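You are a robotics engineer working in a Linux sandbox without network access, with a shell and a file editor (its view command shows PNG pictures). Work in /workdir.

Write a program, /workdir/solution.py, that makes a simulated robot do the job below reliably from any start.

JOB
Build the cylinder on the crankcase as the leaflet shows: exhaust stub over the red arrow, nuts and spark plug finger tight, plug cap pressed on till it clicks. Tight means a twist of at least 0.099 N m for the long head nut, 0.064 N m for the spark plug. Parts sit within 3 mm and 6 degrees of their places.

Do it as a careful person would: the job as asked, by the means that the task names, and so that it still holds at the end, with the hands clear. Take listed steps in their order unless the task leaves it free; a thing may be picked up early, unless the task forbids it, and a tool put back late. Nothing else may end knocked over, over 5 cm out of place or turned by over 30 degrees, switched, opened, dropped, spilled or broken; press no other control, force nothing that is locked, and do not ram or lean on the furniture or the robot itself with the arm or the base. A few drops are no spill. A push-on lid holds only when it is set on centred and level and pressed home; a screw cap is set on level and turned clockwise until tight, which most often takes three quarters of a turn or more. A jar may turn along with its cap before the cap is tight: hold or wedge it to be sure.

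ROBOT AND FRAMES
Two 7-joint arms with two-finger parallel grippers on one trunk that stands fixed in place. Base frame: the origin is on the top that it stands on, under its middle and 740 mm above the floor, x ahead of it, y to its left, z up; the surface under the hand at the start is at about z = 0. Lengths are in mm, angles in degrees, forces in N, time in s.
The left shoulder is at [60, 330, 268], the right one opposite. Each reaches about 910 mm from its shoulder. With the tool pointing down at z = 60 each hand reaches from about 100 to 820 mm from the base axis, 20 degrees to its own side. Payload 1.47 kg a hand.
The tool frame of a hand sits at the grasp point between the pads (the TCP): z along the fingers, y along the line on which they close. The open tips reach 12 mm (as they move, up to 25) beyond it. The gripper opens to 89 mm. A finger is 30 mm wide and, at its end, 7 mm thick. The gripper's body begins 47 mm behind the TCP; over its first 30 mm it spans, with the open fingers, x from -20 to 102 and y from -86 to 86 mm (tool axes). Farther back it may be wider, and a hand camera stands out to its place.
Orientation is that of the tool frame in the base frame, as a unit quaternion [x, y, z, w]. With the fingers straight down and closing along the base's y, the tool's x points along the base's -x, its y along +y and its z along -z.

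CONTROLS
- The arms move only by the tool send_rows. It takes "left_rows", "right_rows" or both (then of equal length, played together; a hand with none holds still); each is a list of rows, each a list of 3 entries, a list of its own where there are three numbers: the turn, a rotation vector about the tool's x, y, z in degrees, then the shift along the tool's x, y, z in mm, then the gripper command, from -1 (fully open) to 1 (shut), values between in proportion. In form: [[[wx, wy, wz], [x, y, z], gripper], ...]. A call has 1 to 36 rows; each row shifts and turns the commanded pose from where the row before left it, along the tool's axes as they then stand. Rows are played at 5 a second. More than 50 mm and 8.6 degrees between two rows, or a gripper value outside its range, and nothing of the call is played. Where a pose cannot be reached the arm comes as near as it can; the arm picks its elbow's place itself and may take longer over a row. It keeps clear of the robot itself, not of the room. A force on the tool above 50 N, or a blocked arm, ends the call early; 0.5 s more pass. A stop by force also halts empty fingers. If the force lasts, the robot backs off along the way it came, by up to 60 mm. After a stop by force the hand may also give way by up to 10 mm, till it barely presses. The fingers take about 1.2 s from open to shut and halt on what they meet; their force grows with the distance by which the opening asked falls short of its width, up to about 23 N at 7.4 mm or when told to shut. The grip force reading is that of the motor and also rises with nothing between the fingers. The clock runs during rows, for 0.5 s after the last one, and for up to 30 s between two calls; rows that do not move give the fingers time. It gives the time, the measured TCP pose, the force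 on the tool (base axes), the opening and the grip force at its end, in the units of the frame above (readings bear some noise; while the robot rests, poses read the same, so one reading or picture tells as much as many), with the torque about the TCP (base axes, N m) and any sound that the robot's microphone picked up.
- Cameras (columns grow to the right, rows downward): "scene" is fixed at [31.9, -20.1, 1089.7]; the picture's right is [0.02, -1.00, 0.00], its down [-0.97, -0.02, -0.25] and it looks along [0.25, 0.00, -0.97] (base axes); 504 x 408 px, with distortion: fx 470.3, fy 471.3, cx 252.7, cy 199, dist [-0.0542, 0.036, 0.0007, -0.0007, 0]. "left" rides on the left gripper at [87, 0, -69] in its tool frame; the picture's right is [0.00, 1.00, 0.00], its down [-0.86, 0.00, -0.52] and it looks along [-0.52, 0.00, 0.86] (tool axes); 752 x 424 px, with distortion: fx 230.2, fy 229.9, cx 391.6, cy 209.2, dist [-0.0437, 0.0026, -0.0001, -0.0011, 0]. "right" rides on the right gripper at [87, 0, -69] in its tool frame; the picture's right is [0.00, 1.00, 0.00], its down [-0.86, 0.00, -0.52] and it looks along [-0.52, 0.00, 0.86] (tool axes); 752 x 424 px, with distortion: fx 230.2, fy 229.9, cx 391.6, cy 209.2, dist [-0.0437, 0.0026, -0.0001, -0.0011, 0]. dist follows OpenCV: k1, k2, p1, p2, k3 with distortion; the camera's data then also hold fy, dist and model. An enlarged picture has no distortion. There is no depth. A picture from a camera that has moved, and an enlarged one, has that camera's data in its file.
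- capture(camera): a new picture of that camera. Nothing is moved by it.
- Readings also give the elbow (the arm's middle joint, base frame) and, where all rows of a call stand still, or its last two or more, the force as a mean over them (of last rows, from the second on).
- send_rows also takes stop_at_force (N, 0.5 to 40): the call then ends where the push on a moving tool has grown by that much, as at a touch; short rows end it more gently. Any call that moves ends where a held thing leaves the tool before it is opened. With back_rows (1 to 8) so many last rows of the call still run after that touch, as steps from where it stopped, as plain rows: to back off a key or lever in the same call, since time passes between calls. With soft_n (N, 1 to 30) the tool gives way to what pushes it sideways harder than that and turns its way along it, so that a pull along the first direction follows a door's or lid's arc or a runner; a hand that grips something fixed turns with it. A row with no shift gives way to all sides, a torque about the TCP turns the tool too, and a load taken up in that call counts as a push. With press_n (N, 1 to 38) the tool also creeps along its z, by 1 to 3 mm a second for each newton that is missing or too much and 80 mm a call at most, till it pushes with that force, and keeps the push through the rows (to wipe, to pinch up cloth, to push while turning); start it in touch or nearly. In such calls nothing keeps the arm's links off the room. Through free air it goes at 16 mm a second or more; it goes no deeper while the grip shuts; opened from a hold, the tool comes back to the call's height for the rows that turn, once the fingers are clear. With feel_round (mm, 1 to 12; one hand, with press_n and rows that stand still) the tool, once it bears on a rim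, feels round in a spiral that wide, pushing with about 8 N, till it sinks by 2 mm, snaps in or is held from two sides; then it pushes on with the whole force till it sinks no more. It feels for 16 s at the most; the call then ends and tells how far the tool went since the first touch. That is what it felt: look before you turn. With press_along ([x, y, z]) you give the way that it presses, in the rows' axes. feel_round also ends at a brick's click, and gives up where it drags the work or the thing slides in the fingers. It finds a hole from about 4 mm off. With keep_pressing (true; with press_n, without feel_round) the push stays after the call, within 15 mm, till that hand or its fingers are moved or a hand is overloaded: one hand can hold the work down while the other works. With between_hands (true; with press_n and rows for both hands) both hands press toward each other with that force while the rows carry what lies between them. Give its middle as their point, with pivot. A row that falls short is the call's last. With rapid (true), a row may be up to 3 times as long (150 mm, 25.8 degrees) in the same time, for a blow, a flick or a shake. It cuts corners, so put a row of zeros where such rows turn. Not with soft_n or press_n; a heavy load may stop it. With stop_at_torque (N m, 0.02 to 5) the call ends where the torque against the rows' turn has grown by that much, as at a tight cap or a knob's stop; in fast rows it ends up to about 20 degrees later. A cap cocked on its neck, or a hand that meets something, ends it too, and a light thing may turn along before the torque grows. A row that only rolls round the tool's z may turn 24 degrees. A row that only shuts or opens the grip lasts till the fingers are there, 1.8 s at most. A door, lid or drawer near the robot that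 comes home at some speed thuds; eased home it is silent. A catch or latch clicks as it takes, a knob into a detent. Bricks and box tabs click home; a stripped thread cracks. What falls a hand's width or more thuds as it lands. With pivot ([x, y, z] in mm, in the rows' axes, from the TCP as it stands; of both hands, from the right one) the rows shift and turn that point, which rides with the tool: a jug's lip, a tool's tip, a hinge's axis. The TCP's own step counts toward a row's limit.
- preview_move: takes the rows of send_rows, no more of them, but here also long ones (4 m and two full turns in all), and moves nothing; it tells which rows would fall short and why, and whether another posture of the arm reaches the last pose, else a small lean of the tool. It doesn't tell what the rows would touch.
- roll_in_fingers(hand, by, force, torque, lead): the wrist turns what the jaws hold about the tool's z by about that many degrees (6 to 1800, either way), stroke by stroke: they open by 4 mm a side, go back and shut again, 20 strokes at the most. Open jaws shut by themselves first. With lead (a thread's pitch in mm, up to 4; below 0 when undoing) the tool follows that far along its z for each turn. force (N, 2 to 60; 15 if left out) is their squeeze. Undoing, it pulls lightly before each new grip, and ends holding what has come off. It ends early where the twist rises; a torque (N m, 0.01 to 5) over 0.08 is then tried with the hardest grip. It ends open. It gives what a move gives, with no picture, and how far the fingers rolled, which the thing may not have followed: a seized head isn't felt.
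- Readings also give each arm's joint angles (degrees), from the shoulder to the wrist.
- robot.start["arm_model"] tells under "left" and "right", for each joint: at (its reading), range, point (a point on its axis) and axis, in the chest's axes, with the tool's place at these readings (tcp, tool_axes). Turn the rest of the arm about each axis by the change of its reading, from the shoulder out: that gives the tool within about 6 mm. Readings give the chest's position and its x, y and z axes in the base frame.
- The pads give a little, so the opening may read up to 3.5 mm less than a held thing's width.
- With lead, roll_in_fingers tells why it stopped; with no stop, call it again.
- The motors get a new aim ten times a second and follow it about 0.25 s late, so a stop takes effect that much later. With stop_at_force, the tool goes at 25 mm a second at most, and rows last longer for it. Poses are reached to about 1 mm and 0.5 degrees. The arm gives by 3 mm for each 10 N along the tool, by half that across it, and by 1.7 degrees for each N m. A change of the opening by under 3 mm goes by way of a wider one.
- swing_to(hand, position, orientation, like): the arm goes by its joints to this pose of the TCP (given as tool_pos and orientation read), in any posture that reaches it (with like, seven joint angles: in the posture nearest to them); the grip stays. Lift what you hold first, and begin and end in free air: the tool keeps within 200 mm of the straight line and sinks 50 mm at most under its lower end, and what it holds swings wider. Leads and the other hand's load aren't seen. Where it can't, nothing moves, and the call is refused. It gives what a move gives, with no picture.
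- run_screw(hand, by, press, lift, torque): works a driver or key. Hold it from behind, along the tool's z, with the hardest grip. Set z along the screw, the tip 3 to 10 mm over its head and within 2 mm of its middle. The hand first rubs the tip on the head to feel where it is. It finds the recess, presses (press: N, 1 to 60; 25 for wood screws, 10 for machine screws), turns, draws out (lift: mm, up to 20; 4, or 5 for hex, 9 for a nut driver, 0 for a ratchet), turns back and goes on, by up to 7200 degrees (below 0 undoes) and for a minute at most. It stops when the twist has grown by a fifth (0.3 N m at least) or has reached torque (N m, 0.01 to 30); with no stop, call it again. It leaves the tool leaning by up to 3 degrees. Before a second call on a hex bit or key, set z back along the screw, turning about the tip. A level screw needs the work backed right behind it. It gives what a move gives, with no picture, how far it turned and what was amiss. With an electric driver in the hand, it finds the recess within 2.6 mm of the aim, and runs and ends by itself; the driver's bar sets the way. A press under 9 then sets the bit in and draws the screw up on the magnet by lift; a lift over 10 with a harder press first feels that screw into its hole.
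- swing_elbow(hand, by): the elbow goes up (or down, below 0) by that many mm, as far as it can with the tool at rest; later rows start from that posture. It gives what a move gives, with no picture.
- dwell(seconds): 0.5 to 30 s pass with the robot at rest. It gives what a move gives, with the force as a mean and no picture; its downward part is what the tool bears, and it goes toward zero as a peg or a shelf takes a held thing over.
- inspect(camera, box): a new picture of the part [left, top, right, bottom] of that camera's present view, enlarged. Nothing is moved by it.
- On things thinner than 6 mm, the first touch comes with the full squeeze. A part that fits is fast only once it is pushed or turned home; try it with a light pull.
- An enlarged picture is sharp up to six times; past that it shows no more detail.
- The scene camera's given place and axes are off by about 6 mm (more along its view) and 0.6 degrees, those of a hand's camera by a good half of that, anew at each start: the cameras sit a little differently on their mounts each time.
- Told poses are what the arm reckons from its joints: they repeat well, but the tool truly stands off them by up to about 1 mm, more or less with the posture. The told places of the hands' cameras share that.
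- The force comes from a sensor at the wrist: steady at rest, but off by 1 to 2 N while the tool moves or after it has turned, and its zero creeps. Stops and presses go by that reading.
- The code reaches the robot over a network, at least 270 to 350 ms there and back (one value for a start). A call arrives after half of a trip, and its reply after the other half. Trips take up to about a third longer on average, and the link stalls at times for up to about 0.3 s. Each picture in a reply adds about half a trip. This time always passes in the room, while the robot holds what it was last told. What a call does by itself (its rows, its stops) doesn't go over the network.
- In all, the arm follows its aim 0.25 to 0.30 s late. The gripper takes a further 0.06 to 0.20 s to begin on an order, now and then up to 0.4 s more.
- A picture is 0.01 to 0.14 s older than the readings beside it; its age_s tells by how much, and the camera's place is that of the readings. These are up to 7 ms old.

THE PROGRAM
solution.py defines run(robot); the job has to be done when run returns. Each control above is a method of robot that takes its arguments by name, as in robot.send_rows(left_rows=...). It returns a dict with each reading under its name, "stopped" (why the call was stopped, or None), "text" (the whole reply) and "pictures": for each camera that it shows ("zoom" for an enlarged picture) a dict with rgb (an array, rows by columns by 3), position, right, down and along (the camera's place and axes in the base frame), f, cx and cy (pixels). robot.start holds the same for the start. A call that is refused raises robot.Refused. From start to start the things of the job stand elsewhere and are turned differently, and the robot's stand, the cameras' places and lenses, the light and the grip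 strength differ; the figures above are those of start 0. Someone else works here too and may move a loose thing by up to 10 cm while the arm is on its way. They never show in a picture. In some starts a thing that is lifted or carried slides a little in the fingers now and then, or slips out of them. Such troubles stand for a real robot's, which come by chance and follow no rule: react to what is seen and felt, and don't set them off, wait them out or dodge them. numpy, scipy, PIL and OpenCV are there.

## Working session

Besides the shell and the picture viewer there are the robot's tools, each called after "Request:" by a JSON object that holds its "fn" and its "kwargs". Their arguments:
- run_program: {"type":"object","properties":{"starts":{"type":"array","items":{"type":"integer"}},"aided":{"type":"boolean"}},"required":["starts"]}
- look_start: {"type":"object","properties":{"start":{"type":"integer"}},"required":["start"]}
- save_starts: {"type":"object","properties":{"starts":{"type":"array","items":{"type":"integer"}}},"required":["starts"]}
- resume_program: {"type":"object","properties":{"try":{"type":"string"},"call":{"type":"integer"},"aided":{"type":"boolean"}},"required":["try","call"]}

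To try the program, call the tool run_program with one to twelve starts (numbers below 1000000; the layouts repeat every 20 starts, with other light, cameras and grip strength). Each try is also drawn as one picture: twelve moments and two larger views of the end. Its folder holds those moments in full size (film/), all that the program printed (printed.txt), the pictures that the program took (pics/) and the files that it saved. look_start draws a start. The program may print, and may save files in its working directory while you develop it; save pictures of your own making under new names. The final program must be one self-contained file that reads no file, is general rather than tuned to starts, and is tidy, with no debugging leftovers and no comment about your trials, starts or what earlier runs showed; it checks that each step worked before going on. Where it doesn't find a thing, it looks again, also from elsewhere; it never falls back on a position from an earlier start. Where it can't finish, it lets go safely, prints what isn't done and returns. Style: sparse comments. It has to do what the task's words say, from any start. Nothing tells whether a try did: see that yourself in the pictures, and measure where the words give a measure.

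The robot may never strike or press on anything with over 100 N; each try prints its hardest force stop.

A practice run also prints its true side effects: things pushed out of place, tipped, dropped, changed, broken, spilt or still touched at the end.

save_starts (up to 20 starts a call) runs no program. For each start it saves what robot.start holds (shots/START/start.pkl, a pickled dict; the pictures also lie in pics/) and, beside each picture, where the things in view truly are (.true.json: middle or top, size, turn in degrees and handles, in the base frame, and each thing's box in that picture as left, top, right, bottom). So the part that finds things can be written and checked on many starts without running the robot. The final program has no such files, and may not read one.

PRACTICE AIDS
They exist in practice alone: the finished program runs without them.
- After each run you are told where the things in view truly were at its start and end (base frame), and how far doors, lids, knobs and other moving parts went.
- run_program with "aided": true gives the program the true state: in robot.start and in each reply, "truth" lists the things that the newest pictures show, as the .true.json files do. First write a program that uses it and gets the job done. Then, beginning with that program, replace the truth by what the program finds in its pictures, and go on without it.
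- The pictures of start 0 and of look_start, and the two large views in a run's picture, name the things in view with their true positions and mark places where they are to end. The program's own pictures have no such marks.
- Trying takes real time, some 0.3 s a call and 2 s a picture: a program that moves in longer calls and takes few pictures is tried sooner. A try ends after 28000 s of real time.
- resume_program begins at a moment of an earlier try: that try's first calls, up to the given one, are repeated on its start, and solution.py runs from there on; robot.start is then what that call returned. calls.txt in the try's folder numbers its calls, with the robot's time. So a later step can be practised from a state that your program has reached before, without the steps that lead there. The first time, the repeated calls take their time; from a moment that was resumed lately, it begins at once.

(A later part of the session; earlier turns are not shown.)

```bash
cd /workdir && cat src/50_parts.py src/60_scene.py
```

```text
# The kinds of parts: how each looks, is held and goes on.

Grip = namedtuple('Grip', 'hand width opening cost use')
Pinch = namedtuple('Pinch', 'offset heights width openings turns')
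Lying = namedtuple('Lying', 'height tilts station width')
Scoop = namedtuple('Scoop', 'width opening asked leans')
Thread = namedtuple('Thread', 'hold strokes torque')
Fitting = namedtuple('Fitting', 'mouth through end force')


def pinching(point, facing, lean, width, aside=0):
    """The tool pose with the fingertips at the point, shifted aside along their edge."""
    return hand_down(point, facing, lean) @ pose([aside, 0, -tip_reach(width)])


class Kind:
    """fitting gives the heights of the part's foot where it meets its guide, is on it and is let go."""

    def __init__(self, name, shape, cue, period, places, level, fitting, pinch, lying=None, scoop=None):
        self.name, self.shape, self.cue, self.period = name, shape, cue, period
        self.seats = [pose([x, y, level]) for x, y in places]
        self.fitting, self.pinch, self.lying, self.scoop = fitting, pinch, lying, scoop
        corners = shape.corners()
        self.height = round(corners[:, 2].max() + corners[:, 2].min(), 1)
        self.middle = Z * self.height / 2
        self.girth = np.linalg.norm(corners[:, :2], axis=1).max()
        self.radius = np.linalg.norm(corners - self.middle, axis=1).max()
        self.large, self.thin, self.reversible = self.girth > 30, self.height < 2, self.height < 21
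        self.likely = 0.65 if self.thin else 0.45
        section = cv2.approxPolyDP(cv2.convexHull(np.float32(corners[:, :2])), 0.5, True)[:, 0].astype(float)
        self.hull = prism(section, 0, self.height).plain()
        rim = np.vstack([np.linspace(a, b, int(norm(b - a) / 12) + 1, endpoint=False)
                         for a, b in zip(section, np.roll(section, -1, 0))])
        self.skin = np.vstack([np.c_[rim, np.full(len(rim), z)] for z in np.linspace(0, self.height, 4)])

    def slack(self, slack):
        return slack if self.period else slack[:5] + (0.001,)

    def centred(self, T, centre):
        return placed(T, centre) @ pose(-self.middle)

    def attitudes(self):
        """The ways in which it may rest, as (turns, height of its middle)."""
        period = 90 if self.period == 360 else self.period
        yield [spin(Z, yaw) for yaw in np.arange(0, period or 1, 7.5 if self.large else 15)], self.height / 2
        if self.lying:
            yaws = range(0, 180, 15) if self.reversible else range(0, 360, 10)
            for tilt in self.lying.tilts:
                yield ([spin(Z, yaw) @ spin(X, tilt) for yaw in yaws],
                       self.lying.height + max(0, np.cos(np.radians(tilt))) * self.height / 3)

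    def lies(self, T):
        return self.lying is not None and tilt_of(T) > 35

    def grips(self, T):
        """Ways to hold it at T: fit for its seat, to stand it up, only to shift it, or to scoop it up."""
        return [*self.side_grips(T), *self.end_grips(T)] if self.lies(T) else self.standing_grips + self.scoops

    @cached_property
    def standing_grips(self):
        offset, heights, width, openings, turns = self.pinch
        leans = (0, 20, -20, -30, 35, -37, 45) if self.lying else (0, 10, -10, 20, -20, 28, -28, 38)
        stances = [(lean, 3 * np.sign(lean) + 0.22 * lean, (40 + abs(lean) / 5) * bool(lean)) for lean in leans]
        if not self.large:
            stances += [(0, 9, 18), (0, -9, 18), (0, 12, 25), (0, -12, 25)]
        if self.lying:
            stances += [(15, -9, 55), (-15, 9, 55), (-20, 5, 55), (-24, 0, 55)]
        if self.thin:
            stances += [(30, 14, 55), (-30, -14, 55)]
        grips = []
        for lean, aside, awkward in stances:
            use = 'stand' if abs(lean) > (0 if self.lying else 28) else 'fit'
            for turn, side, height, opening in product(ROUND if lean and self.lying else turns,
                                                       (90, -90) if offset else [0], heights, openings):
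                hand = spin(Z, turn) @ pinching([offset, 0, height], side, lean, width, aside)
                cost = awkward + 4 * heights.index(height) + 3 * openings.index(opening) + 8 * (turn not in turns)
                grips.append(Grip(hand, width, opening, cost, use))
        return grips

    @cached_property
    def scoops(self):
        """Only the corners of the fingers get at a thin part that lies flat."""
        width, opening, _, leans = self.scoop or Scoop(0, 0, 0, ())
        return [Grip(pinching(Z * height, turn, lean, width, 15 * np.sign(lean)), width, opening,
                     70 + 15 * leans.index(lean) + 10 * height, 'scoop')
                for turn, lean, height in product(self.pinch.turns, leans, (0, 1.5))]

    def side_grips(self, T):
        width, station = self.lying.width, self.lying.station - self.height / 2
        for end, depth, spare, slide in product((1, -1), (7.5, 5.5, 4.3), (14, 7), (0, 1, -1, 1.5, -1.5, 2, -2)):
            axis, below = end * T[:3, 2], apply(T, self.middle) - depth * Z
            cost = (7.5 - depth) * 2 + (14 - spare) / 2 + 12 * abs(slide)
            uses = [('shift', lean) for lean in (0, 18, -18, 35)]
            if end > 0 or self.reversible:
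                uses += [('stand', lean) for lean in (-20, -25, -30, -35, 50, 60, 67)]
            for use, lean in uses:
                along = station * (use == 'stand' if self.reversible else end)
                along += depth / np.tan(np.radians(2 * abs(lean))) + 4 * slide if lean else 9.5 * slide
                hand = pinching(below + along * axis, heading(axis) + 180 * (lean > 0), lean, width, 15 * np.sign(lean))
                yield Grip(inv(T) @ hand, width, width + spare, cost + 5 * (lean > 0) + 60 * (use == 'shift'), use)

    def end_grips(self, T):
        """From end to end or, for a short part, from corner to corner."""
        turns = range(0, 360, 18 if self.reversible else 180) if abs(T[2, 2]) < 0.2 else ()
        for turn, lean, spare, slide in product(turns, (0, 20, -20, -30, -37, 35, 50), (14, 7), (0, 1, -1, 1.5)):
            width = round(np.abs(spin(Z, turn)[0, :2]) @ [self.height, self.lying.width])
            aside = 8 * slide if lean == 0 else np.sign(lean) * (3 + 4 * slide) + 0.2 * lean
            overhang = (15 - np.sign(lean) * aside) * np.sin(np.radians(abs(lean)))
            below = apply(T, self.middle) + Z * (1.8 + overhang - self.lying.height)
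            hand = pinching(below, heading(T[:3, 2]) + 90 + turn, lean, width, aside)
            cost = 66 + abs(lean) / 5 + (14 - spare) / 2 + 8 * abs(slide) + abs(wrap(turn, 180)) / 6
            if turn % 180 != 90 and overhang < 5:
                yield Grip(inv(T) @ hand, width, width + spare, cost, 'shift')


class Part:
    def __init__(self, kind, T):
        self.kind, self.pose, self.tries = kind, T, 0

    @property
    def centre(self):
        return apply(self.pose, self.kind.middle)


MIDDLE, SQUARE, ROUND = [(0, 0)], range(0, 360, 90), range(0, 360, 15)
dowel = Kind('dowel', DOWEL, 'dark', 0, STUDS[:2], 65, Fitting(STUD_TOP, 135, 104, 5),
             Pinch(0, (4, 7), 10.8, (24, 17), ROUND), Lying(5.4, [90], 9, 10.8))
base_gasket = Kind('base gasket', BASE_GASKET, 'green', 90, MIDDLE, 72, Fitting(STUD_TOP, 150, 121, 3.5),
                   Pinch(0, (-4.5, -2.8), 80, (OPEN,), SQUARE), scoop=Scoop(80, OPEN, 74, (45, 35, -35)))
barrel = Kind('barrel', BARREL, 'pale', 360, MIDDLE, 73, Fitting(STUD_TOP, 75.5, 71, 12),
              Pinch(30, (44,), 30, (42, 37), SQUARE))
head_gasket = Kind('head gasket', HEAD_GASKET, 'copper', 90, MIDDLE, 139, Fitting(STUD_TOP, 155, 144, 3),
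                   Pinch(0, (-4.5, -2.8), 62, (74, 68), SQUARE), scoop=Scoop(31, 20, 31, (15, 25, -15, -25)))
head = Kind('head', HEAD, 'pale', 180, MIDDLE, 140, Fitting(STUD_TOP, 142.5, 138.5, 10),
            Pinch(29, (14.5,), 28, (38, 34), (0, 180)))
washer = Kind('washer', WASHER, 'pale', 0, STUDS, 164, Fitting(STUD_TOP, 172, 168.5, 2.5),
              Pinch(0, (-4, -2.8), 16, (28, 22), ROUND), scoop=Scoop(16, 28, 10, (35, 45, -35)))
nut = Kind('nut', NUT, 'brass', 60, STUDS, 165.6, Fitting(STUD_TOP, 174.7, 170, 4),
           Pinch(0, (6, 11), 12.8, (27, 20), range(0, 360, 60)), Lying(6.5, [90], 14, 14.8))
plug = Kind('spark plug', PLUG, 'pale', 60, MIDDLE, 141, Fitting(152, 150, 145, 5),
            Pinch(0, (32,), 12, (28, 20), ROUND), Lying(9, [99, 74], 24, 22.5))
cap = Kind('plug cap', CAP, 'red', 0, MIDDLE, 168.5, Fitting(195, 175, 166, 5),
           Pinch(0, (24,), 19.6, (35, 28), ROUND), Lying(10, [90, 68], 31, 19.6))
STEPS = dowel, base_gasket, barrel, head_gasket, head, washer, nut, plug, cap
THREADS = {nut: Thread(11, 6, 0.15), plug: Thread(37, 5, 0.1)}


# What is known of the work place.

SURE, LIKELY = 0.72, 0.5
MARGIN = 0.7


class Scene:
    def __init__(self, case):
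        self.room, self.leaflet, self.built = WALL_AND_BINS.at(case).plain(), Shape(), CASTING
        self.parts, self.done, self.failed, self.barred = [], [], [], []
        self.case = self.ground = self.engine = None
        self.margin = MARGIN
        self.anchor(case)

    def anchor(self, case):
        self.case = case
        self.ground = TABLE + (BOARD + PLATE).at(case).plain()
        self.engine = self.built.at(case).plain()

    @property
    def top(self):
        return self.engine.bounds[:, 1, 2].max()

    def missing(self, kind):
        return len(kind.seats) - self.done.count(kind) - len(self.loose(kind))

    def loose(self, kind):
        return [part for part in self.parts if part.kind is kind]

    def things(self, without=None, engine=True):
        fixed = (ROBOT + HOLDERS.at(self.case) + self.room + self.leaflet + (self.engine if engine else Shape())).plain()
        return sum((part.kind.hull.at(part.pose) for part in self.parts if part is not without), fixed)

    def add(self, kind, seat):
        self.done.append(kind)
        self.built += (kind.shape if kind.large else kind.shape.plain()).at(seat)
        self.anchor(self.case)

    def levels(self, point, radius):
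        line = np.arange(-radius, radius + 1, 3)
        return np.unique(self.ground.tops(point[:2] + lattice(line, line).reshape(-1, 2)))

    def free_spots(self, part):
        """Flat places with room round them, the best first; for a thin part, the empty rests."""
        things, spots = self.things(part), []
        if part.kind.thin:
            rests = apply(self.case, [[x, y, RAIL_TOP] for x, y in (GASKET_RESTS if part.kind.large else WASHER_RESTS)])
            return [point for point in rests if things.clearance(point[None], 60) > 0.8 * part.kind.girth]
        for point in apply(self.case, lattice(range(-60, 300, 35), range(-360, 361, 30), [0])).reshape(-1, 3):
            point[2], *steps = self.levels(point, part.kind.girth + 12)
            room = things.clearance(point[None] + 3 * Z, 120) - part.kind.radius
            if room > 12 and not steps and ROBOT.clearance(point[None], 200) == 200:
                remote = 20 * (point[2] != BOARD_TOP)
                spots.append((abs(norm(point - part.centre) - 150) / 15 + remote - min(room, 45), point))
        chosen = []
        for _, point in sorted(spots, key=lambda spot: spot[0]):
            if all(norm(point - other) > 55 for other in chosen):
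                chosen.append(point)
        return chosen[:10]

    def rested(self, view, kind, T):
        """Fits a standing part anew, on the surface that it most likely stands on."""
        free = refine(view, kind.shape, T, kind.slack(UPRIGHT if kind.lying else FREE), 1.5)
        centre = apply(free, kind.middle)
        distance = norm(centre - view.eye)
        if tilt_of(free) < (1 + distance / 200) * (1 if kind.large else 3):
            for level in sorted(self.levels(centre, kind.girth + 12), key=lambda z: abs(z - free[2, 3])):
                point = view.on_level(view.project(centre), level + kind.height / 2)
                close = abs(level - free[2, 3]) < 2 + 0.6 * distance / kind.radius
                if close and level == self.levels(point, kind.girth * 0.7).max():
                    return refine(view, kind.shape, kind.centred(pointed(free), point), kind.slack(FLAT), 1)
        return free

    def fitted(self, view, kind, guesses, span):
        step = 2.5 if kind.large and span > 10 else 1.5
        shape = FINS if kind is barrel else kind.shape
        slack = kind.slack(FREE if kind.large else FLAT) if tilt_of(guesses[0]) < 35 else FLAT
        _, T = locate(view, shape, guesses, span, step, slack)
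        if kind is barrel:
            T = max((T @ spin(Z, yaw) for yaw in range(0, 360, 90)), key=lambda U: stub_shows(view, U))
        if kind.lies(T):
            fits = [refine(view, kind.shape, T @ spin(Z, roll), kind.slack((4, 4, 4, 8, 8, 8)), 2, T[:3, :3])
                    for roll in range(0, kind.period or 1, 20)]
        else:
            fits = [self.rested(view, kind, T)]
        return best_of((match(view, kind.shape, T) * colour_match(view, kind, T), T) for T in fits)

    def triangulated(self, kind, views, poses):
        """The pose that two views agree on, laid on the surface below if it rests flat there."""
        T, U = poses
        if kind.reversible and T[:3, 2] @ U[:3, 2] < 0:
            T = T @ pose(2 * kind.middle, 180 * X)
        foot, centre, top = (crossing(views, [apply(V, k * kind.middle) for V in (T, U)]) for k in range(3))
        height = kind.height / 2
        if kind.lies(U):
            flat, height = apply(spin(Z, heading(U[:3, 2])) @ spin(Y, kind.lying.tilts[0]), Z), kind.lying.height
            if min(abs(axis[2] - flat[2]) for axis in (unit(top - foot), U[:3, 2])) * kind.height > 4.5:
                return kind.centred(pointed(U, top - foot), centre)
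            U = pointed(U, flat)
        level = min(self.levels(centre, 9), key=lambda z: abs(z + height - centre[2]))
        places = [view.on_level(view.project(centre), level + height) for view in views]
        return kind.centred(U, np.mean(places, 0))

    def recognise(self, view, kind, point, guess=None):
        """How well a part of this kind fits the picture near the point, and its pose."""
        best = (0.0, None) if guess is None else self.fitted(view, kind, [guess], 7)
        pixel = view.project(point)
        for turns, height in kind.attitudes():
            if best[0] < SURE:
                level = self.levels(view.on_level(pixel, 5 + height), 0)[0]
                centre = view.on_level(pixel, level + height)
                guesses = [kind.centred(turn, centre) for turn in turns]
                best = best_of([best, self.fitted(view, kind, guesses, 5 + 0.4 * kind.radius)])
        return best

    def scan(self, wide, look):
        """Notes the missing parts that show in the wide view; look enlarges a place."""
        zooms, tried = [], []
        for kind in 2 * (base_gasket, head_gasket, head, barrel) + 2 * (cap, nut, plug, washer, dowel):
            if self.missing(kind) <= 0:
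                continue
            size = 2 * kind.girth if kind.large else 1.5 * kind.girth + 0.2 * kind.height
            spots = wide.spots(kind.cue, size, BOARD_TOP + 0.7 * kind.height, self.things() + PLATE.at(self.case))
            spots = [point for point in spots if abs(point[1] - wide.eye[1]) < 0.68 * wide.eye[2]
                     and not any(other is kind and norm(point - place) < 8 for other, place in tried)]
            for point in spots[:self.missing(kind) + 3]:
                if self.missing(kind) <= 0 or any(norm(point - part.centre) < 10 for part in self.parts):
                    continue
                view = next((view for view in zooms
                             if view.holds(view.project(point), (kind.radius + 8) * view.scale(point))), None)
                if view is None:
                    view = look(point, kind.radius + 25)
                    view.cover += self.engine
                    zooms.append(view)
                tried.append((kind, point))
                score, T = self.recognise(view, kind, point)
                if score > kind.likely and self.may_rest(kind, apply(T, kind.middle)):
                    self.parts.append(Part(kind, T))

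    def may_rest(self, kind, centre):
        on_rail = self.levels(centre, 0)[0] == RAIL_TOP
        return self.things().clearance(centre[None]) > 0 and not (on_rail and kind.lying)


def colour_match(view, kind, T):
    shape, scale, open_view = kind.shape.at(T), view.scale(T[:3, 3]), ~view.mask(view.cover, 4)
    inside = view.mask(shape) & open_view
    around = view.mask(shape, 4 * scale) & ~view.mask(shape, scale) & open_view
    if not inside.any() or not around.any():
        return 0.0
    if kind.cue == 'dark':
        # A shadow is dark too, but has no crisp rim.
        rim = np.vstack(cv2.findContours(np.uint8(inside), cv2.RETR_EXTERNAL, cv2.CHAIN_APPROX_NONE)[0])
        out = unit(rim - rim.mean(0)) * 1.5 * scale
        rise = (sample(view.soft, rim + out) - sample(view.soft, rim - out)).mean(-1)
        return ramp((rise > 22).mean(), 0.4, 0.75)
    cue = view.cues[kind.cue]
    return 1.0 if kind.cue == 'pale' else ramp(cue[inside].mean() - cue[around].mean(), 0.05, 0.25)


def stub_shows(view, T):
    """Above zero where the barrel's bright stub shows as T has it, below zero where it is lacking."""
    crown = apply(T, lattice(range(-59, -52), range(-6, 7, 2), [41]).reshape(-1, 3))
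    shows = view.holds(view.project(crown)) & ~(FINS.at(T) + view.cover).hides(crown, view.eye)
    _, pixels, _, across, _ = view.outline(FINS.plain() + STUB, T)
    if not shows.any() or not len(pixels):
        return 0.0
    beside = crown[shows] + np.array([0, -28, 28])[:, None, None] * T[:3, 1]
    blue = sample(view.cues['paper'], view.project(beside)).mean(1)
    edged = ramp(view.support(pixels, across, view.scale(crown[0])).mean(), 0.15, 0.5)
    return (2 * ramp(blue[0] / blue[1:].max(), 1.15, 1.7) + edged - 1) * ramp(shows.mean(), 0, 0.5)
```

```bash
cd /workdir && cat src/30_vision.py; cat dev/debug.py dev/ed.py dev/xbase.py dev/e11.py dev/o.sh dev/build.py
```

```text
# Pictures, and fitting shapes to their edges.

class View:
    def __init__(self, picture, mount, cover, balance):
        self.rgb, self.balance = picture['rgb'].astype(np.float32), balance
        self.f, self.centre = picture['f'], np.array([picture['cx'], picture['cy']])
        self.told = camera_pose(picture)
        self.camera = self.told @ mount
        self.cover = cover
        self.soft = cv2.GaussianBlur(np.sqrt(self.rgb + 12) * 20, (0, 0), 0.9)
        self.layers = {}

    @property
    def eye(self):
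        return self.camera[:3, 3]

    def project(self, points):
        local = (points - self.eye) @ self.camera[:3, :3]
        return self.f * local[..., :2] / np.maximum(local[..., 2:], 1) + self.centre

    def ray(self, pixels):
        flat = (np.asarray(pixels, float) - self.centre) / self.f
        return unit(flat @ self.camera[:3, :2].T + self.camera[:3, 2])

    def on_level(self, pixels, height):
        ray = self.ray(pixels)
        return self.eye + ray * (height - self.eye[2]) / np.minimum(ray[..., 2:], -0.01)

    def scale(self, point):
        return self.f / max((point - self.eye) @ self.camera[:3, 2], 1)

    def holds(self, pixels, margin=4):
        return ((pixels > margin) & (pixels < np.array(self.rgb.shape[1::-1]) - margin)).all(-1)

    @cached_property
    def cues(self):
        r, g, b = cv2.GaussianBlur(np.float32(self.rgb * self.balance + 3), (0, 0), 0.8).transpose(2, 0, 1)
        usual_r, usual_b = (cv2.medianBlur(np.uint8(c.clip(1, 255)), 61) for c in (r, b))
        glare = ramp(self.rgb[..., 1], 225, 245) * ramp(self.rgb[..., 1] - self.rgb[..., 2], 30, 50)
        return {'red': ramp(g / r, 0.6, 0.45) * ramp(b / g, 0.6, 0.75) * ramp(r, 25, 45),
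                'copper': ramp(g / r, 0.68, 0.6) * ramp(b / g, 0.78, 0.68) * ramp(r, 60, 100),
                'brass': (ramp((b - 1.5 * g) / r, -0.755, -0.855) * ramp(g / r, 1.1, 1.0)
                          * ramp(b / g, 0.85, 0.7) * ramp(r, 25, 45)).clip(glare),
                'green': ramp(g / r, 1.0, 1.12) * ramp(g, 20, 35),
                'dark': ramp(np.maximum(r, g) / usual_r, 0.65, 0.4),
                'pale': ramp(b / r, 0.65, 0.8) * ramp(g / r, 1.25, 1.1) * ramp(b / usual_b, 1.15, 1.5),
                'paper': b / 255}

    def mask(self, shape, margin=0):
        mask = np.zeros(self.rgb.shape[:2], np.uint8)
        for corners, _, _ in shape.solids:
            if ((corners - self.eye) @ self.camera[:3, 2]).min() > 5:
                cv2.fillConvexPoly(mask, cv2.convexHull(np.int32(self.project(corners).round())), 1)
        return cv2.dilate(mask, np.ones((2 * int(margin) + 1,) * 2, np.uint8)) > 0

    def spots(self, cue, size, height, known):
        """Places at that height where a patch of the cue stands alone, the clearest first."""
        grid = lattice(np.arange(0, 680, 2), np.arange(-640, 640, 2), [height])[:, :, 0]
        pixels = self.project(grid)
        plan = sample(self.cues[cue] * ~self.mask(known + self.cover, 3), pixels) * self.holds(pixels)
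        sigma = size / 6
        response = cv2.GaussianBlur(plan, (0, 0), sigma) - (1.8 if size < 50 else 1.1) * cv2.GaussianBlur(plan, (0, 0), 2.5 * sigma)
        window = np.ones((2 * int(2 * sigma) + 1,) * 2)
        peaks = (response == cv2.dilate(response, window)) & (response > 0.015)
        return grid[peaks][np.argsort(-response[peaks])]

    @cached_property
    def directions(self):
        """Edge directions as doubled angles, of even strength."""
        gy, gx = np.gradient(self.soft, axis=(0, 1))
        xx, yy, xy = (gx * gx).sum(2), (gy * gy).sum(2), (gx * gy).sum(2)
        return cv2.GaussianBlur(np.dstack([xx - yy, 2 * xy]) / (xx + yy + 30)[..., None], (0, 0), 1)

    def support(self, pixels, across, spread):
        """How clear an edge of the right direction lies within spread of each pixel."""
        spread = max(1, round(spread))
        if spread not in self.layers:
            disc = cv2.getStructuringElement(cv2.MORPH_ELLIPSE, (2 * spread - 1,) * 2)
            layers = [np.float32(ramp(self.directions @ way, 0.25, 0.85)) for way in ring(1, 8)]
            self.layers[spread] = np.stack([cv2.GaussianBlur(cv2.dilate(layer, disc), (0, 0), 0.3 + spread / 3)
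                                            for layer in layers])
        layer = np.round(np.arctan2(across[:, 1], across[:, 0]) * 8 / np.pi).astype(int) % 8
        inside = self.holds(pixels, 1)
        column, row = np.moveaxis(np.int32(pixels + 0.5), -1, 0) * inside
        return self.layers[spread][layer, row, column] * inside

    def outline(self, shape, T):
        step = 2.0 ** round(np.log2(5 / self.scale(T[:3, 3])))
        points, tangents = shape.outline(apply(inv(T), self.eye), step)
        points, tangents = apply(T, points), tangents @ T[:3, :3].T
        seen_length = np.linalg.norm(np.cross(tangents, unit(points - self.eye)), axis=1).cumsum()
        even = np.diff(np.floor(seen_length), prepend=0) > 0
        points, tangents = points[even], tangents[even]
        shows = self.holds(self.project(points))
        shows[shows] = ~self.cover.hides(points[shows], self.eye)
        points, tangents = points[shows], tangents[shows]
        pixels = self.project(points)
        along = unit(self.project(points + 0.1 * tangents) - pixels)
        return points, pixels, along, along[:, ::-1] * [1, -1], shows.sum() / max(len(shows), 1)

    def edge_offsets(self, pixels, along, across, reach):
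        """For each pixel, the way across to the likeliest edge, and whether there is one."""
        s = np.arange(-reach - 2, reach + 3)
        grid = pixels[:, None] + across[:, None] * s[:, None]
        strip = sum(sample(self.soft, grid + along[:, None] * t) for t in (-2, -1, 0, 1, 2)) / 5
        slope = np.linalg.norm(strip[:, 2:] - strip[:, :-2], axis=2) / 2
        before, here, after = slope[:, :-2], slope[:, 1:-1], slope[:, 2:]
        peak = (here >= before) & (here > after) & (here > 2.5)
        merit = peak * here / (here + 10) * np.exp(-(s[2:-2] / reach) ** 2)
        best = np.arange(len(pixels)), merit.argmax(1)
        bend = np.minimum(before + after - 2 * here, -1e-6)[best]
        return s[2:-2][best[1]] + np.clip((before - after)[best] / (2 * bend), -1, 1), peak[best]


def camera_pose(picture):
    T = pose(picture['position'])
    axes = np.array([picture['right'], picture['down'], picture['along']]).T
    T[:3, :3] = Rotation.from_matrix(axes).as_matrix()
    return T


def white_balance(rgb):
    r, g, b = rgb.transpose(2, 0, 1)
    wood = (b < 0.75 * r) & (b > 0.45 * g) & (g > 0.65 * r) & (g < r)
    return np.array([150, 118, 78]) / np.median(rgb[wood], 0) if wood.any() else np.ones(3)


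def sample(image, pixels):
    return cv2.remap(image, pixels.astype(np.float32), None, cv2.INTER_LINEAR,
                     borderMode=cv2.BORDER_REPLICATE)


FLAT = (50, 50, 0.001, 0.001, 0.001, 30)
UPRIGHT = (50, 50, 50, 0.001, 0.001, 30)
FREE = (50, 50, 50, 30, 30, 30)


def refine(view, shape, T, slack=FLAT, reach=2.5, axes=np.eye(3), prior=None):
    """Fits the pose to edges within reach; slack is its freedom along and about the axes."""
    prior = T if prior is None else prior
    stiffness = np.kron(np.eye(2), axes.T) / np.array(slack)[:, None]
    widest = max(3, reach * view.scale(T[:3, 3]))
    for width in np.r_[np.geomspace(widest, 3, 6), 3]:
        points, pixels, along, across, _ = view.outline(shape, T)
        if len(points) < 10:
            break
        offsets, found = view.edge_offsets(pixels, along, across, int(width))
        edge = pixels + across * offsets[:, None]
        plane = unit(np.cross(view.ray(edge), view.ray(edge + along)))
        plane *= view.f / np.linalg.norm(points - view.eye, axis=1)[:, None]
        local = apply(inv(T), points)
        for spread in (width, width / 2, width / 4):
            points = apply(T, local)
            miss = ((points - view.eye) * plane).sum(1)
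            weight = found / np.sqrt(1 + (miss / spread) ** 2) / (1 + width / 2)
            J = np.c_[plane, np.radians(np.cross(points - T[:3, 3], plane))]
            drift = np.r_[(T - prior)[:3, 3], turn_of(T @ inv(prior))]
            step = -np.linalg.lstsq(np.vstack([J * weight[:, None], stiffness]),
                                    np.r_[miss * weight, stiffness @ drift], rcond=None)[0]
            T = placed(pose(turn=step[3:]) @ T, T[:3, 3] + step[:3])
    return T


def match(view, shape, T):
    """The share of the shape's edges that the picture bears out."""
    points, pixels, along, across, shown = view.outline(shape, T)
    if len(points) < 15:
        return 0.0
    offsets, found = view.edge_offsets(pixels, along, across, 4)
    c, s = sample(view.directions, pixels[None])[0].T
    aligned = c * (across[:, 0] ** 2 - across[:, 1] ** 2) + 2 * s * across.prod(1) > 0.7 * np.hypot(c, s)
    close = np.abs(offsets) < 1.0 + 0.08 * view.scale(T[:3, 3])
    return float((found & close & aligned).mean() * min(1, shown / 0.3))


def sweep(view, shape, T, span, step, axes=(X, Y)):
    """The best place for the shape on a grid round T, with its score."""
    points, _, _, across, shown = view.outline(shape, T)
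    if len(points) < 10:
        return 0.0, T
    keep = np.unique(np.linspace(0, len(points) - 1, 250).astype(int))
    points, across = points[keep], across[keep]
    line = np.arange(-int(span / step), int(span / step) + 1) * step
    moves = (line[:, None, None] * axes[0] + line[None, :, None] * axes[1]).reshape(-1, 3)
    support = view.support(view.project(points + moves[:, None]), across, 0.6 * step * view.scale(T[:3, 3]))
    score = support.mean(1) * min(1, shown / 0.3)
    return float(score.max()), shifted(T, moves[score.argmax()])


def locate(view, shape, guesses, span, step, slack=FLAT, tries=3):
    swept = sorted((sweep(view, shape, T, span, step) for T in guesses), key=lambda found: -found[0])
    fits = [refine(view, shape, T, slack, 1.5 * step) for _, T in swept[:tries]]
    return best_of((match(view, shape, T), T) for T in fits)


def crossing(views, points):
    """Where the views' lines of sight to their points meet."""
    rays = [unit(point - view.eye) for view, point in zip(views, points)]
    across = [np.eye(3) - np.outer(ray, ray) for ray in rays]
    return np.linalg.solve(sum(across), sum(A @ view.eye for A, view in zip(across, views)))


def find_leaflet(views, case):
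    """The pose of the middle of the leaflet's lower edge, from its pale margin."""
    slope = np.array([0.5, 0, 0.866])
    rim = [(y * Y, slope) for y in range(-200, 201, 10)]
    rim += [(side * 210 * Y + up * slope, -side * Y) for side in (1, -1) for up in range(4, 50, 5)]
    inside, outside = (np.array([7 * Z + point + way * inward for point, inward in rim]) for way in (3, -4))

    def contrast(T):
        total = 0
        for view in views:
            pixels = view.project(apply(T, [inside, outside]))
            paper, table = sample(view.cues['paper'], pixels)
            total += np.clip(paper - table, -0.2, 0.2) @ view.holds(pixels).all(0)
        return total

    T = pose(case[:3, 3] + 230 * X)
    for lines in ((range(-110, 120, 4), [0], range(-12, 13, 2)), ([0], range(-250, 251, 4), [0]),
                  (range(-4, 5, 2), range(-6, 7, 3), np.arange(-1.5, 2, 0.5))):
        tries = [T @ pose([x, y, 0], Z * yaw) for x, y, yaw in lattice(*lines).reshape(-1, 3)]
        T = max(tries, key=contrast)
    return T


def reconcile(views, fits):
    """The camera's seat on its mount and the crankcase's pose that make the fits agree."""
    marks = np.vstack([np.c_[STUDS, np.full(4, STUD_TOP)], np.c_[2 * STUDS, np.full(4, PLATE_TOP)]])
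    seen = [apply(inv(view.camera) @ T, marks) for view, T in zip(views, fits)]

    def unpack(x):
        return pose(x[:3], x[3:6]), pose([x[6], x[7], 0], Z * x[8])

    def misses(x):
        mount, case = unpack(x)
        gaps = [apply(view.told @ mount, local) - apply(case, marks + 0.9 * Z) for view, local in zip(views, seen)]
        return np.r_[np.ravel(gaps), x[:3] / 8, x[3:6]]

    result = least_squares(misses, np.r_[np.zeros(6), fits[0][:2, 3], heading(fits[0][:3, 0])])
    return *unpack(result.x), np.abs(result.fun[:-6]).max()


def calibrate(views, case):
    def redness(T):
        arrow = apply(T, [[[*ARROW.mean(0), PLATE_TOP]]])
        return sum(sample(view.cues['red'], view.project(arrow)).item() for view in views)

    for span, step, depths in (16, 2, range(-8, 9, 4)), (4, 1, (-3, 0, 3)), (2, 0.5, (-1.5, 0, 1.5)):
        guesses = [shifted(case, Z * depth) for depth in depths]
        mount, case, miss = reconcile(views, [locate(view, CRANKCASE, guesses, span, step, FREE)[1] for view in views])
        for view in views:
            view.camera = view.told @ mount
        case = max((case @ spin(Z, yaw) for yaw in range(0, 360, 90)), key=redness)
    return mount, case, miss
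# ---- development only ----
import pickle, sys, traceback, time as _time
_OUT=open('out.txt','w'); _N=[0]; _T=[0.0]; _V=[0]; _TRUTH=[None]; _T0=_time.time()
np.set_printoptions(precision=1,suppress=True,linewidth=200)
def ps(T): return f'{T[:3,3]} y{heading(T[:3,0]):.0f} t{tilt_of(T):.1f}'+(f' az{heading(T[:3,2]):.0f}' if 15<tilt_of(T)<170 else '')
def _s(x):
    if isinstance(x,np.ndarray) and x.shape==(4,4): return ps(x)
    if isinstance(x,(float,np.floating)): return round(float(x),2)
    return x
def log(*a):
    print(f'[{_N[0]} {_T[0]:.0f}s]',*map(_s,a),file=_OUT); _OUT.flush()
_SEEN=set()
class Spy:
    def __init__(s,r): s.r=r; s.start=r.start; s.Refused=r.Refused
    def __getattr__(s,n):
        if n.startswith('__'): raise AttributeError(n)
        def f(**k):
            _N[0]+=1
            try: r=getattr(s.r,n)(**k)
            except s.Refused as e:
                log('  REFUSED',n,e); raise
            _T[0]=r.get('time',_T[0]); _TRUTH[0]=r.get('truth',_TRUTH[0])
            ex=[l.split('; the commanded')[0].replace('the force on the tool changed by as much as was asked','touch') for l in r['text'].split('\n') if not l.startswith(('left_','right_','chest','time','head pan')) and 'joints allow' not in l and 'of its own' not in l and 'every row is in reach' not in l]
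            side=k.get('hand') or ('left' if 'left_rows' in k else 'right')
            ex+=['settle'] if n=='dwell' else []
            ex+=[f"by {k['by']:.0f} {r[side+'_joint angles']}"] if n=='swing_elbow' else []
            ex=[l for l in ex if not l.startswith(('hardest','stops so')) or (l not in _SEEN and not _SEEN.add(l))]
            if ex or r['stopped']: log('  >',n,{a:b for a,b in k.items() if 'rows' not in a and n=='send_rows'},ex,*[r.get(side+x) for x in('_tool_pos','_wrist_force','_finger_gap')])
            return r
        return f
_picture=Arm.picture
def _pic(self,*a):
    v=_picture(self,*a); _V[0]+=1; v.id=_V[0]; v.truth=_TRUTH[0]
    pickle.dump(dict(png=cv2.imencode('.png',v.rgb.astype('u1'))[1],f=v.f,centre=v.centre,told=v.told,mount=self.mount,tool=self.tool,gap=self.gap,case=self.case,side=self.side,call=_N[0],balance=self.balance,truth=_TRUTH[0],held=self.held,wide=not a,by=[f.name for f in traceback.extract_stack()][-6:-1]),open(f'v{v.id:03d}.pkl','wb'))
    return v
Arm.picture=_pic
def _wrap(owner,name,after=None,before=None):
    old=owner[name] if isinstance(owner,dict) else getattr(owner,name)
    def f(*a,**k):
        if before: before(*a,**k)
        t=_time.process_time(); r=old(*a,**k); t=_time.process_time()-t
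        if after: after(r,t,*a,**k)
        return r
    if isinstance(owner,dict): owner[name]=f
    else: setattr(owner,name,f)
_NAMES={'head':'cylinder head','plug cap':'plug cap','spark plug':'spark'}
def _tr(kind,T):
    if not _TRUTH[0] or T is None: return ''
    c=apply(T,kind.middle+(-8*X if kind is barrel else 0)); ts=[t for t in _TRUTH[0] if _NAMES.get(kind.name,kind.name) in t['name']]
    if not ts: return 'TRUE none'
    t=min(ts,key=lambda t:norm(t['centre']-c)); return f"TRUE d{t['centre']-c} y{wrap(t['yaw']+90):.0f} t{t['tilt']}"
_M=[]
_wrap(globals(),'match',lambda r,t,v,s,T:_M.append((r,T)))
_wrap(Scene,'recognise',lambda r,t,s,v,k,p,g=None:log(' rec',k.name,f'v{v.id}',p,r[0],r[1],_tr(k,r[1]),f'{t:.1f}s'))
_wrap(Scene,'triangulated',lambda r,t,s,k,v,p:log(' tri',r,_tr(k,r)))
_wrap(Job,'gauge_camera',lambda r,t,j,a,c:log('cal',a.side,a.mount,a.case))
_wrap(globals(),'calibrate',lambda r,t,*a:log('calibrate miss',r[2]))
_wrap(globals(),'find_leaflet',lambda r,t,*a:log('leaflet',r))
_wrap(Job,'find_crankcase',lambda r,t,*a:log('crankcase',r,_M[-1][0],f'{t:.1f}s'))
_wrap(Scene,'scan',lambda r,t,s,w,l:log('scan',f'v{w.id}','missing',[(k.name,s.missing(k)) for k in STEPS if s.missing(k)],f'{t:.1f}s'))
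_wrap(globals(),'plan_grasp',lambda r,t,*a:log(' plan',r.arm.side,r.grip.use,r.cost,r.way[-1],'open',r.grip.opening,'->',r.goal@r.grip.hand,f'{t:.1f}s'))
_wrap(globals(),'route',lambda r,t,*a,**k:t>1 and log('  route',len(r),f'{t:.1f}s'))
_H=[None]
def _gb(j,a): _H[0]=a.held; _M.clear()
_wrap(Job,'gauge_hold',lambda r,t,j,a:log(' hold',f'v{_V[0]}',np.array([m[0]*100 for m in _M]).round(),apply(a.held,a.load.kind.middle)-apply(_H[0],a.load.kind.middle),turn_of(a.held@inv(_H[0])),a.gap,_tr(a.load.kind,a.tool@a.held),f'{t:.1f}s'),_gb)
_wrap(Job,'lower',lambda r,t,j,a,g:log(' lowered',inv(a.case)@a.tool@a.held,a.joints))
_wrap(Job,'grasp',lambda r,t,j,p,pl:log(' grasped',pl.arm.gap,(pl.arm.held-inv(pl.grip.hand))[:3,3],pl.arm.joints))
_wrap(Job,'put_down',lambda r,t,j,a,g:log(' put down',g,a.joints))
_wrap(Job,'seen_at',lambda r,t,j,a,k,g,*p:log(' check',f'v{_V[0]}',r,best_of(_M)[0],inv(a.case@g)@best_of(_M)[1],_tr(k,a.case@g)),lambda *a:_M.clear())
_MSG=[None]; _print=print
def print(*a,**k):
    if not k: _MSG[0]=a[0]
    _print(*a,**k)
_wrap(Job,'recover',None,lambda j:log('RECOVER',_MSG[0],j.active.tool,j.active.gap,j.active.joints))
_wrap(Job,'relocate',lambda r,t,j,a:log(' relocate',f'v{_V[0]}',np.array([m[0]*100 for m in _M]).round(),best_of(_M)[1],_M[-1][1],f'{t:.1f}s'),lambda *a:_M.clear())
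def _save(j):
    rs=j.robot; j.robot=None
    for a in j.arms: a.robot=None
    st=dict(arms=[{k:v for k,v in a.__dict__.items() if k not in('reply','lens','load')}|dict(lens={k:v for k,v in a.lens.items() if k!='rgb'}) for a in j.arms],active=j.active and j.active.side,case=j.scene.case,leaflet=j.scene.leaflet.solids,done=[k.name for k in j.scene.done],parts=[(p.kind.name,p.pose) for p in j.scene.parts],n=_N[0],v=_V[0])
    j.robot=rs
    for a in j.arms: a.robot=rs
    pickle.dump(st,open(f'state{_N[0]}.pkl','wb'))
_wrap(Job,'step',None,lambda j,k,s:(log('==',k.name,f'real {_time.time()-_T0:.0f}'),_save(j)))
_snd=Arm.send
def _send(a,rows,**o):
    T=a.aim
    for w,d,_ in rows: T=T@pose(d,w)
    r=_snd(a,rows,**o)
    if not r and not a.reply['stopped'] and 'press_n' not in o: log('  SHORT',T,'at',a.tool,a.joints,[l[:90] for l in a.reply['text'].split('\n') if 'joints allow' in l or 'of its own' in l])
    return r
Arm.send=_send
_run=run
def run(robot):
    try: _run(Spy(robot))
    except BaseException as e: log(traceback.format_exc()[-1500:] if not isinstance(e,RuntimeError) else e); print("DEV ABORT",repr(e))
    finally: log('end',f'real {_time.time()-_T0:.0f}')
def sub(p,*pairs):
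    import glob
    p=glob.glob(f'/workdir/src/{p}*')[0] if p[0].isdigit() else p
    s=open(p).read()
    for a,b in zip(pairs[::2],pairs[1::2]):
        assert s.count(a)==1,(p,a,s.count(a))
        s=s.replace(a,b)
    open(p,'w').write(s)
def put(p,name,text):
    """replace the def/class called name by text"""
    import glob,re
    p=glob.glob(f'/workdir/src/{p}*')[0]; L=open(p).read().split('\n')
    k=[i for i,l in enumerate(L) if re.match(rf' *(def|class) {name}\b',l)]; assert len(k)==1,(name,k); k=k[0]
    ind=len(L[k])-len(L[k].lstrip()); e=k+1
    while e<len(L) and (not L[e].strip() or len(L[e])-len(L[e].lstrip())>ind): e+=1
    while not L[e-1].strip(): e-=1
    new=text.strip('\n').split('\n') if text.strip() else []
    if not new:
        while k and not L[k-1].strip(): k-=1
    open(p,'w').write('\n'.join(L[:k]+new+L[e:]))
_IDS={0: [233, 173], 1: [201, 124], 2: [237, 174], 3: [201, 249], 4: [248, 275], 5: [204, 182], 6: [203, 192], 7: [251, 217], 8: [199, 182], 9: [275, 210], 10: [273, 180], 11: [196, 221], 12: [122, 131], 13: [205, 228], 14: [346, 145], 15: [218, 214], 16: [123, 155], 17: [172, 201], 18: [202, 205], 19: [205, 111]}
def layout_of(robot):
    c=[t for t in robot.start["truth"] if "cylinder head" in t["name"]][0]["centre"][:2]
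    return min(_IDS,key=lambda n:norm(np.subtract(_IDS[n],c)))
_KN={'barrel':barrel,'copper':head_gasket,'green base':base_gasket,'cylinder head':head,'washer':washer,'dowel':dowel,'nut':nut,'cap':cap,'spark':plug}
def quick(robot,side=0):
    job=Job(robot); arm,other=job.arms[side],job.arms[1-side]
    job.n=layout_of(robot)
    right=job.arms[1]; left=job.arms[0]
    right.swing(right.beside)
    if side==0: right.swing(right.behind)
    else: left.swing(left.beside); left.swing(left.behind)
    arm.swing(arm.lookout); job.active=arm
    arm.send([arm.row()]); wide=arm.picture(); arm.balance=wide.balance=white_balance(wide.rgb)
    job.gauge_camera(arm,job.find_crankcase(arm,wide)); job.scene=Scene(arm.case)
    job.scene.leaflet=LEAFLET.at(find_leaflet([wide],arm.case)).plain()
    for t in robot.start['truth']:
        k=next((k for n,k in _KN.items() if n in t['name']),None)
        if k:
            T=k.centred(spin(Z,t['yaw']+90),t['centre'])
            job.scene.parts.append(Part(k,T@pose(8*X*(k is barrel))))
    job.arms=[arm,arm]
    return job,arm
_SW=[]
def _swb(a,T,like=None): _SW[:]=[_T[0],a.joints]
_wrap(Arm,'swing',lambda r,t,a,T,like=None:like is not None and log('   sw',_T[0]-_SW[0],*apart(T,a.tool),'moved',np.abs(like-_SW[1]).max(),'off',(a.joints-like).round()),_swb)
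def _limit(job,arm,centre,az,facing,lean,opening,z,r0):
    u=apply(spin(Z,az),X)
    def at(r):
        T=pinching(np.r_[centre,0]+r*u,facing,lean,opening)
        return shifted(T,Z*(z-apply(T,hand_points(opening)[0])[:,2].min()))
    hover=way_in(at(r0),OPEN)[0]
    if free_posture(job.scene,arm,hover,0) is None: return
    if not near(hover,arm.aim,100,1):
        try: job.travel(arm,hover)
        except Trouble as e: return log(e)
    rs=r0-2*np.arange(34); poses=[arm.aim]+[at(r) for r in rs]
    rows=[arm.row(turn_of(inv(A)@B),(inv(A)@B)[:3,3])[:2]+[1-2*opening/OPEN] for A,B in zip(poses,poses[1:])]
    text=job.robot.r.preview_move(**{arm.side+'_rows':rows})['text']
    bad=[int(k) for k in re.findall(r'\d+',text.split('(')[0])] if 'short' in text else []
    r=rs[bad[0]-1] if bad else None
    log('LIM',arm.side,centre,az,facing,lean,opening,z,'r',r,r and ROBOT.clearance(apply(at(r),hand_points(opening)[0]),99),r and ROBOT.clearance(apply(at(r),hand_points(opening)[1]),99),text.split('\n')[0].split('(',1)[-1][:150])
    _LIM.append((arm.side,opening,at(r or rs[-1]),r,text,arm.joints)); pickle.dump(_LIM,open('lim.pkl','wb'))
_LIM=[]
def _guard(robot,side):
    job,arm=quick(robot,side); arm.set_opening(22)
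    if side:
        for az in 36,0:
            for f,lean in (0,-37),(0,-28),(0,-50),(-44,-37),(30,-37),(-70,-45),(150,50),(-150,50):
                for opening,z in (22,1),(40,1),(22,20),(22,60): _limit(job,arm,(60,-330),az,az+f,lean,opening,z,150)
    else:
        for f,lean in (0,0),(45,0),(90,0),(0,-20),(0,-37),(-44,-37),(180,35),(180,50),(136,50),(180,65):
            for opening,z in (22,1),(0,1),(40,1),(22,20),(22,60): _limit(job,arm,(60,-330),36,36+f,lean,opening,z,190 if lean==0 else 150)
        for f,lean in (0,0),(0,-20),(0,-37),(180,50),(-50,-30):
            for opening,z in (22,1),(22,30): _limit(job,arm,(0,0),-20,-20+f,lean,opening,z,160 if lean==0 else 130)
def _stands(robot):
    job=Job(robot); job.survey(); sc=job.scene
    todo=[p for p in sc.parts if p.kind.lies(p.pose) or (p.kind.lying and ROBOT.clearance(p.centre[None],150)<75)]
    for part in todo:
        job.choose=lambda k,part=part:part
        for k in range(2):
            try:
                log('== take',part.kind.name,part.pose)
                arm,goal=job.take(part.kind,part.kind.seats[0]); log('TAKEN'); job.recover(); break
            except (Trouble,robot.Refused) as e:
                log('FAIL',e); job.recover()
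                if part not in sc.parts: break
    if len(todo)<2:
        Arm.twisted=True
        for kind in barrel,head,washer:
            job.choose=lambda k:sc.loose(k)[0]
            arm,goal=job.take(kind,kind.seats[0]); job.gauge_hold(arm); job.rise(); job.gauge_hold(arm); job.put_down(arm,arm.load.pose)
def _run(robot):
    n=layout_of(robot)
    if n in (1,2): _guard(robot,n-1)
    else: _stands(robot)
# o.sh start [from [to]] : compact log of the last run of that start
d=$(ls -d runs/*_start$1 | tail -1); [ -d "runs/$1" ] && d=runs/$1
grep '^\[' $d/out.txt | awk -v a=${2:-0} -v b=${3:-99999} '{n=substr($1,2)+0; if(n>=a&&n<=b)print}' | sed "s/ \+/ /g; s/\[ /[/g; s/send_rows //; s/'stop_at_force': /F/; s/stopped in row //; s/ (left hand)//; s/ (right hand)//; s/ t180.0//g; s/ [0-9.]*s$//; s/'//g; s/TRUE d/T/; s/ y-\?0 t0.0//; s/,//g" | cut -c1-${W:-200}
import sys,glob
# usage: build.py [extra files...]   (no extra = final build)
s=''.join(open(f).read() for f in sorted(glob.glob('/workdir/src/*.py')))
for f in sys.argv[1:]: s+='\n'+open('/workdir/dev/'+f+'.py').read()
compile(s,'solution.py','exec')
open('/workdir/solution.py','w').write(s)
print(len(s.split('\n')),'lines')
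```

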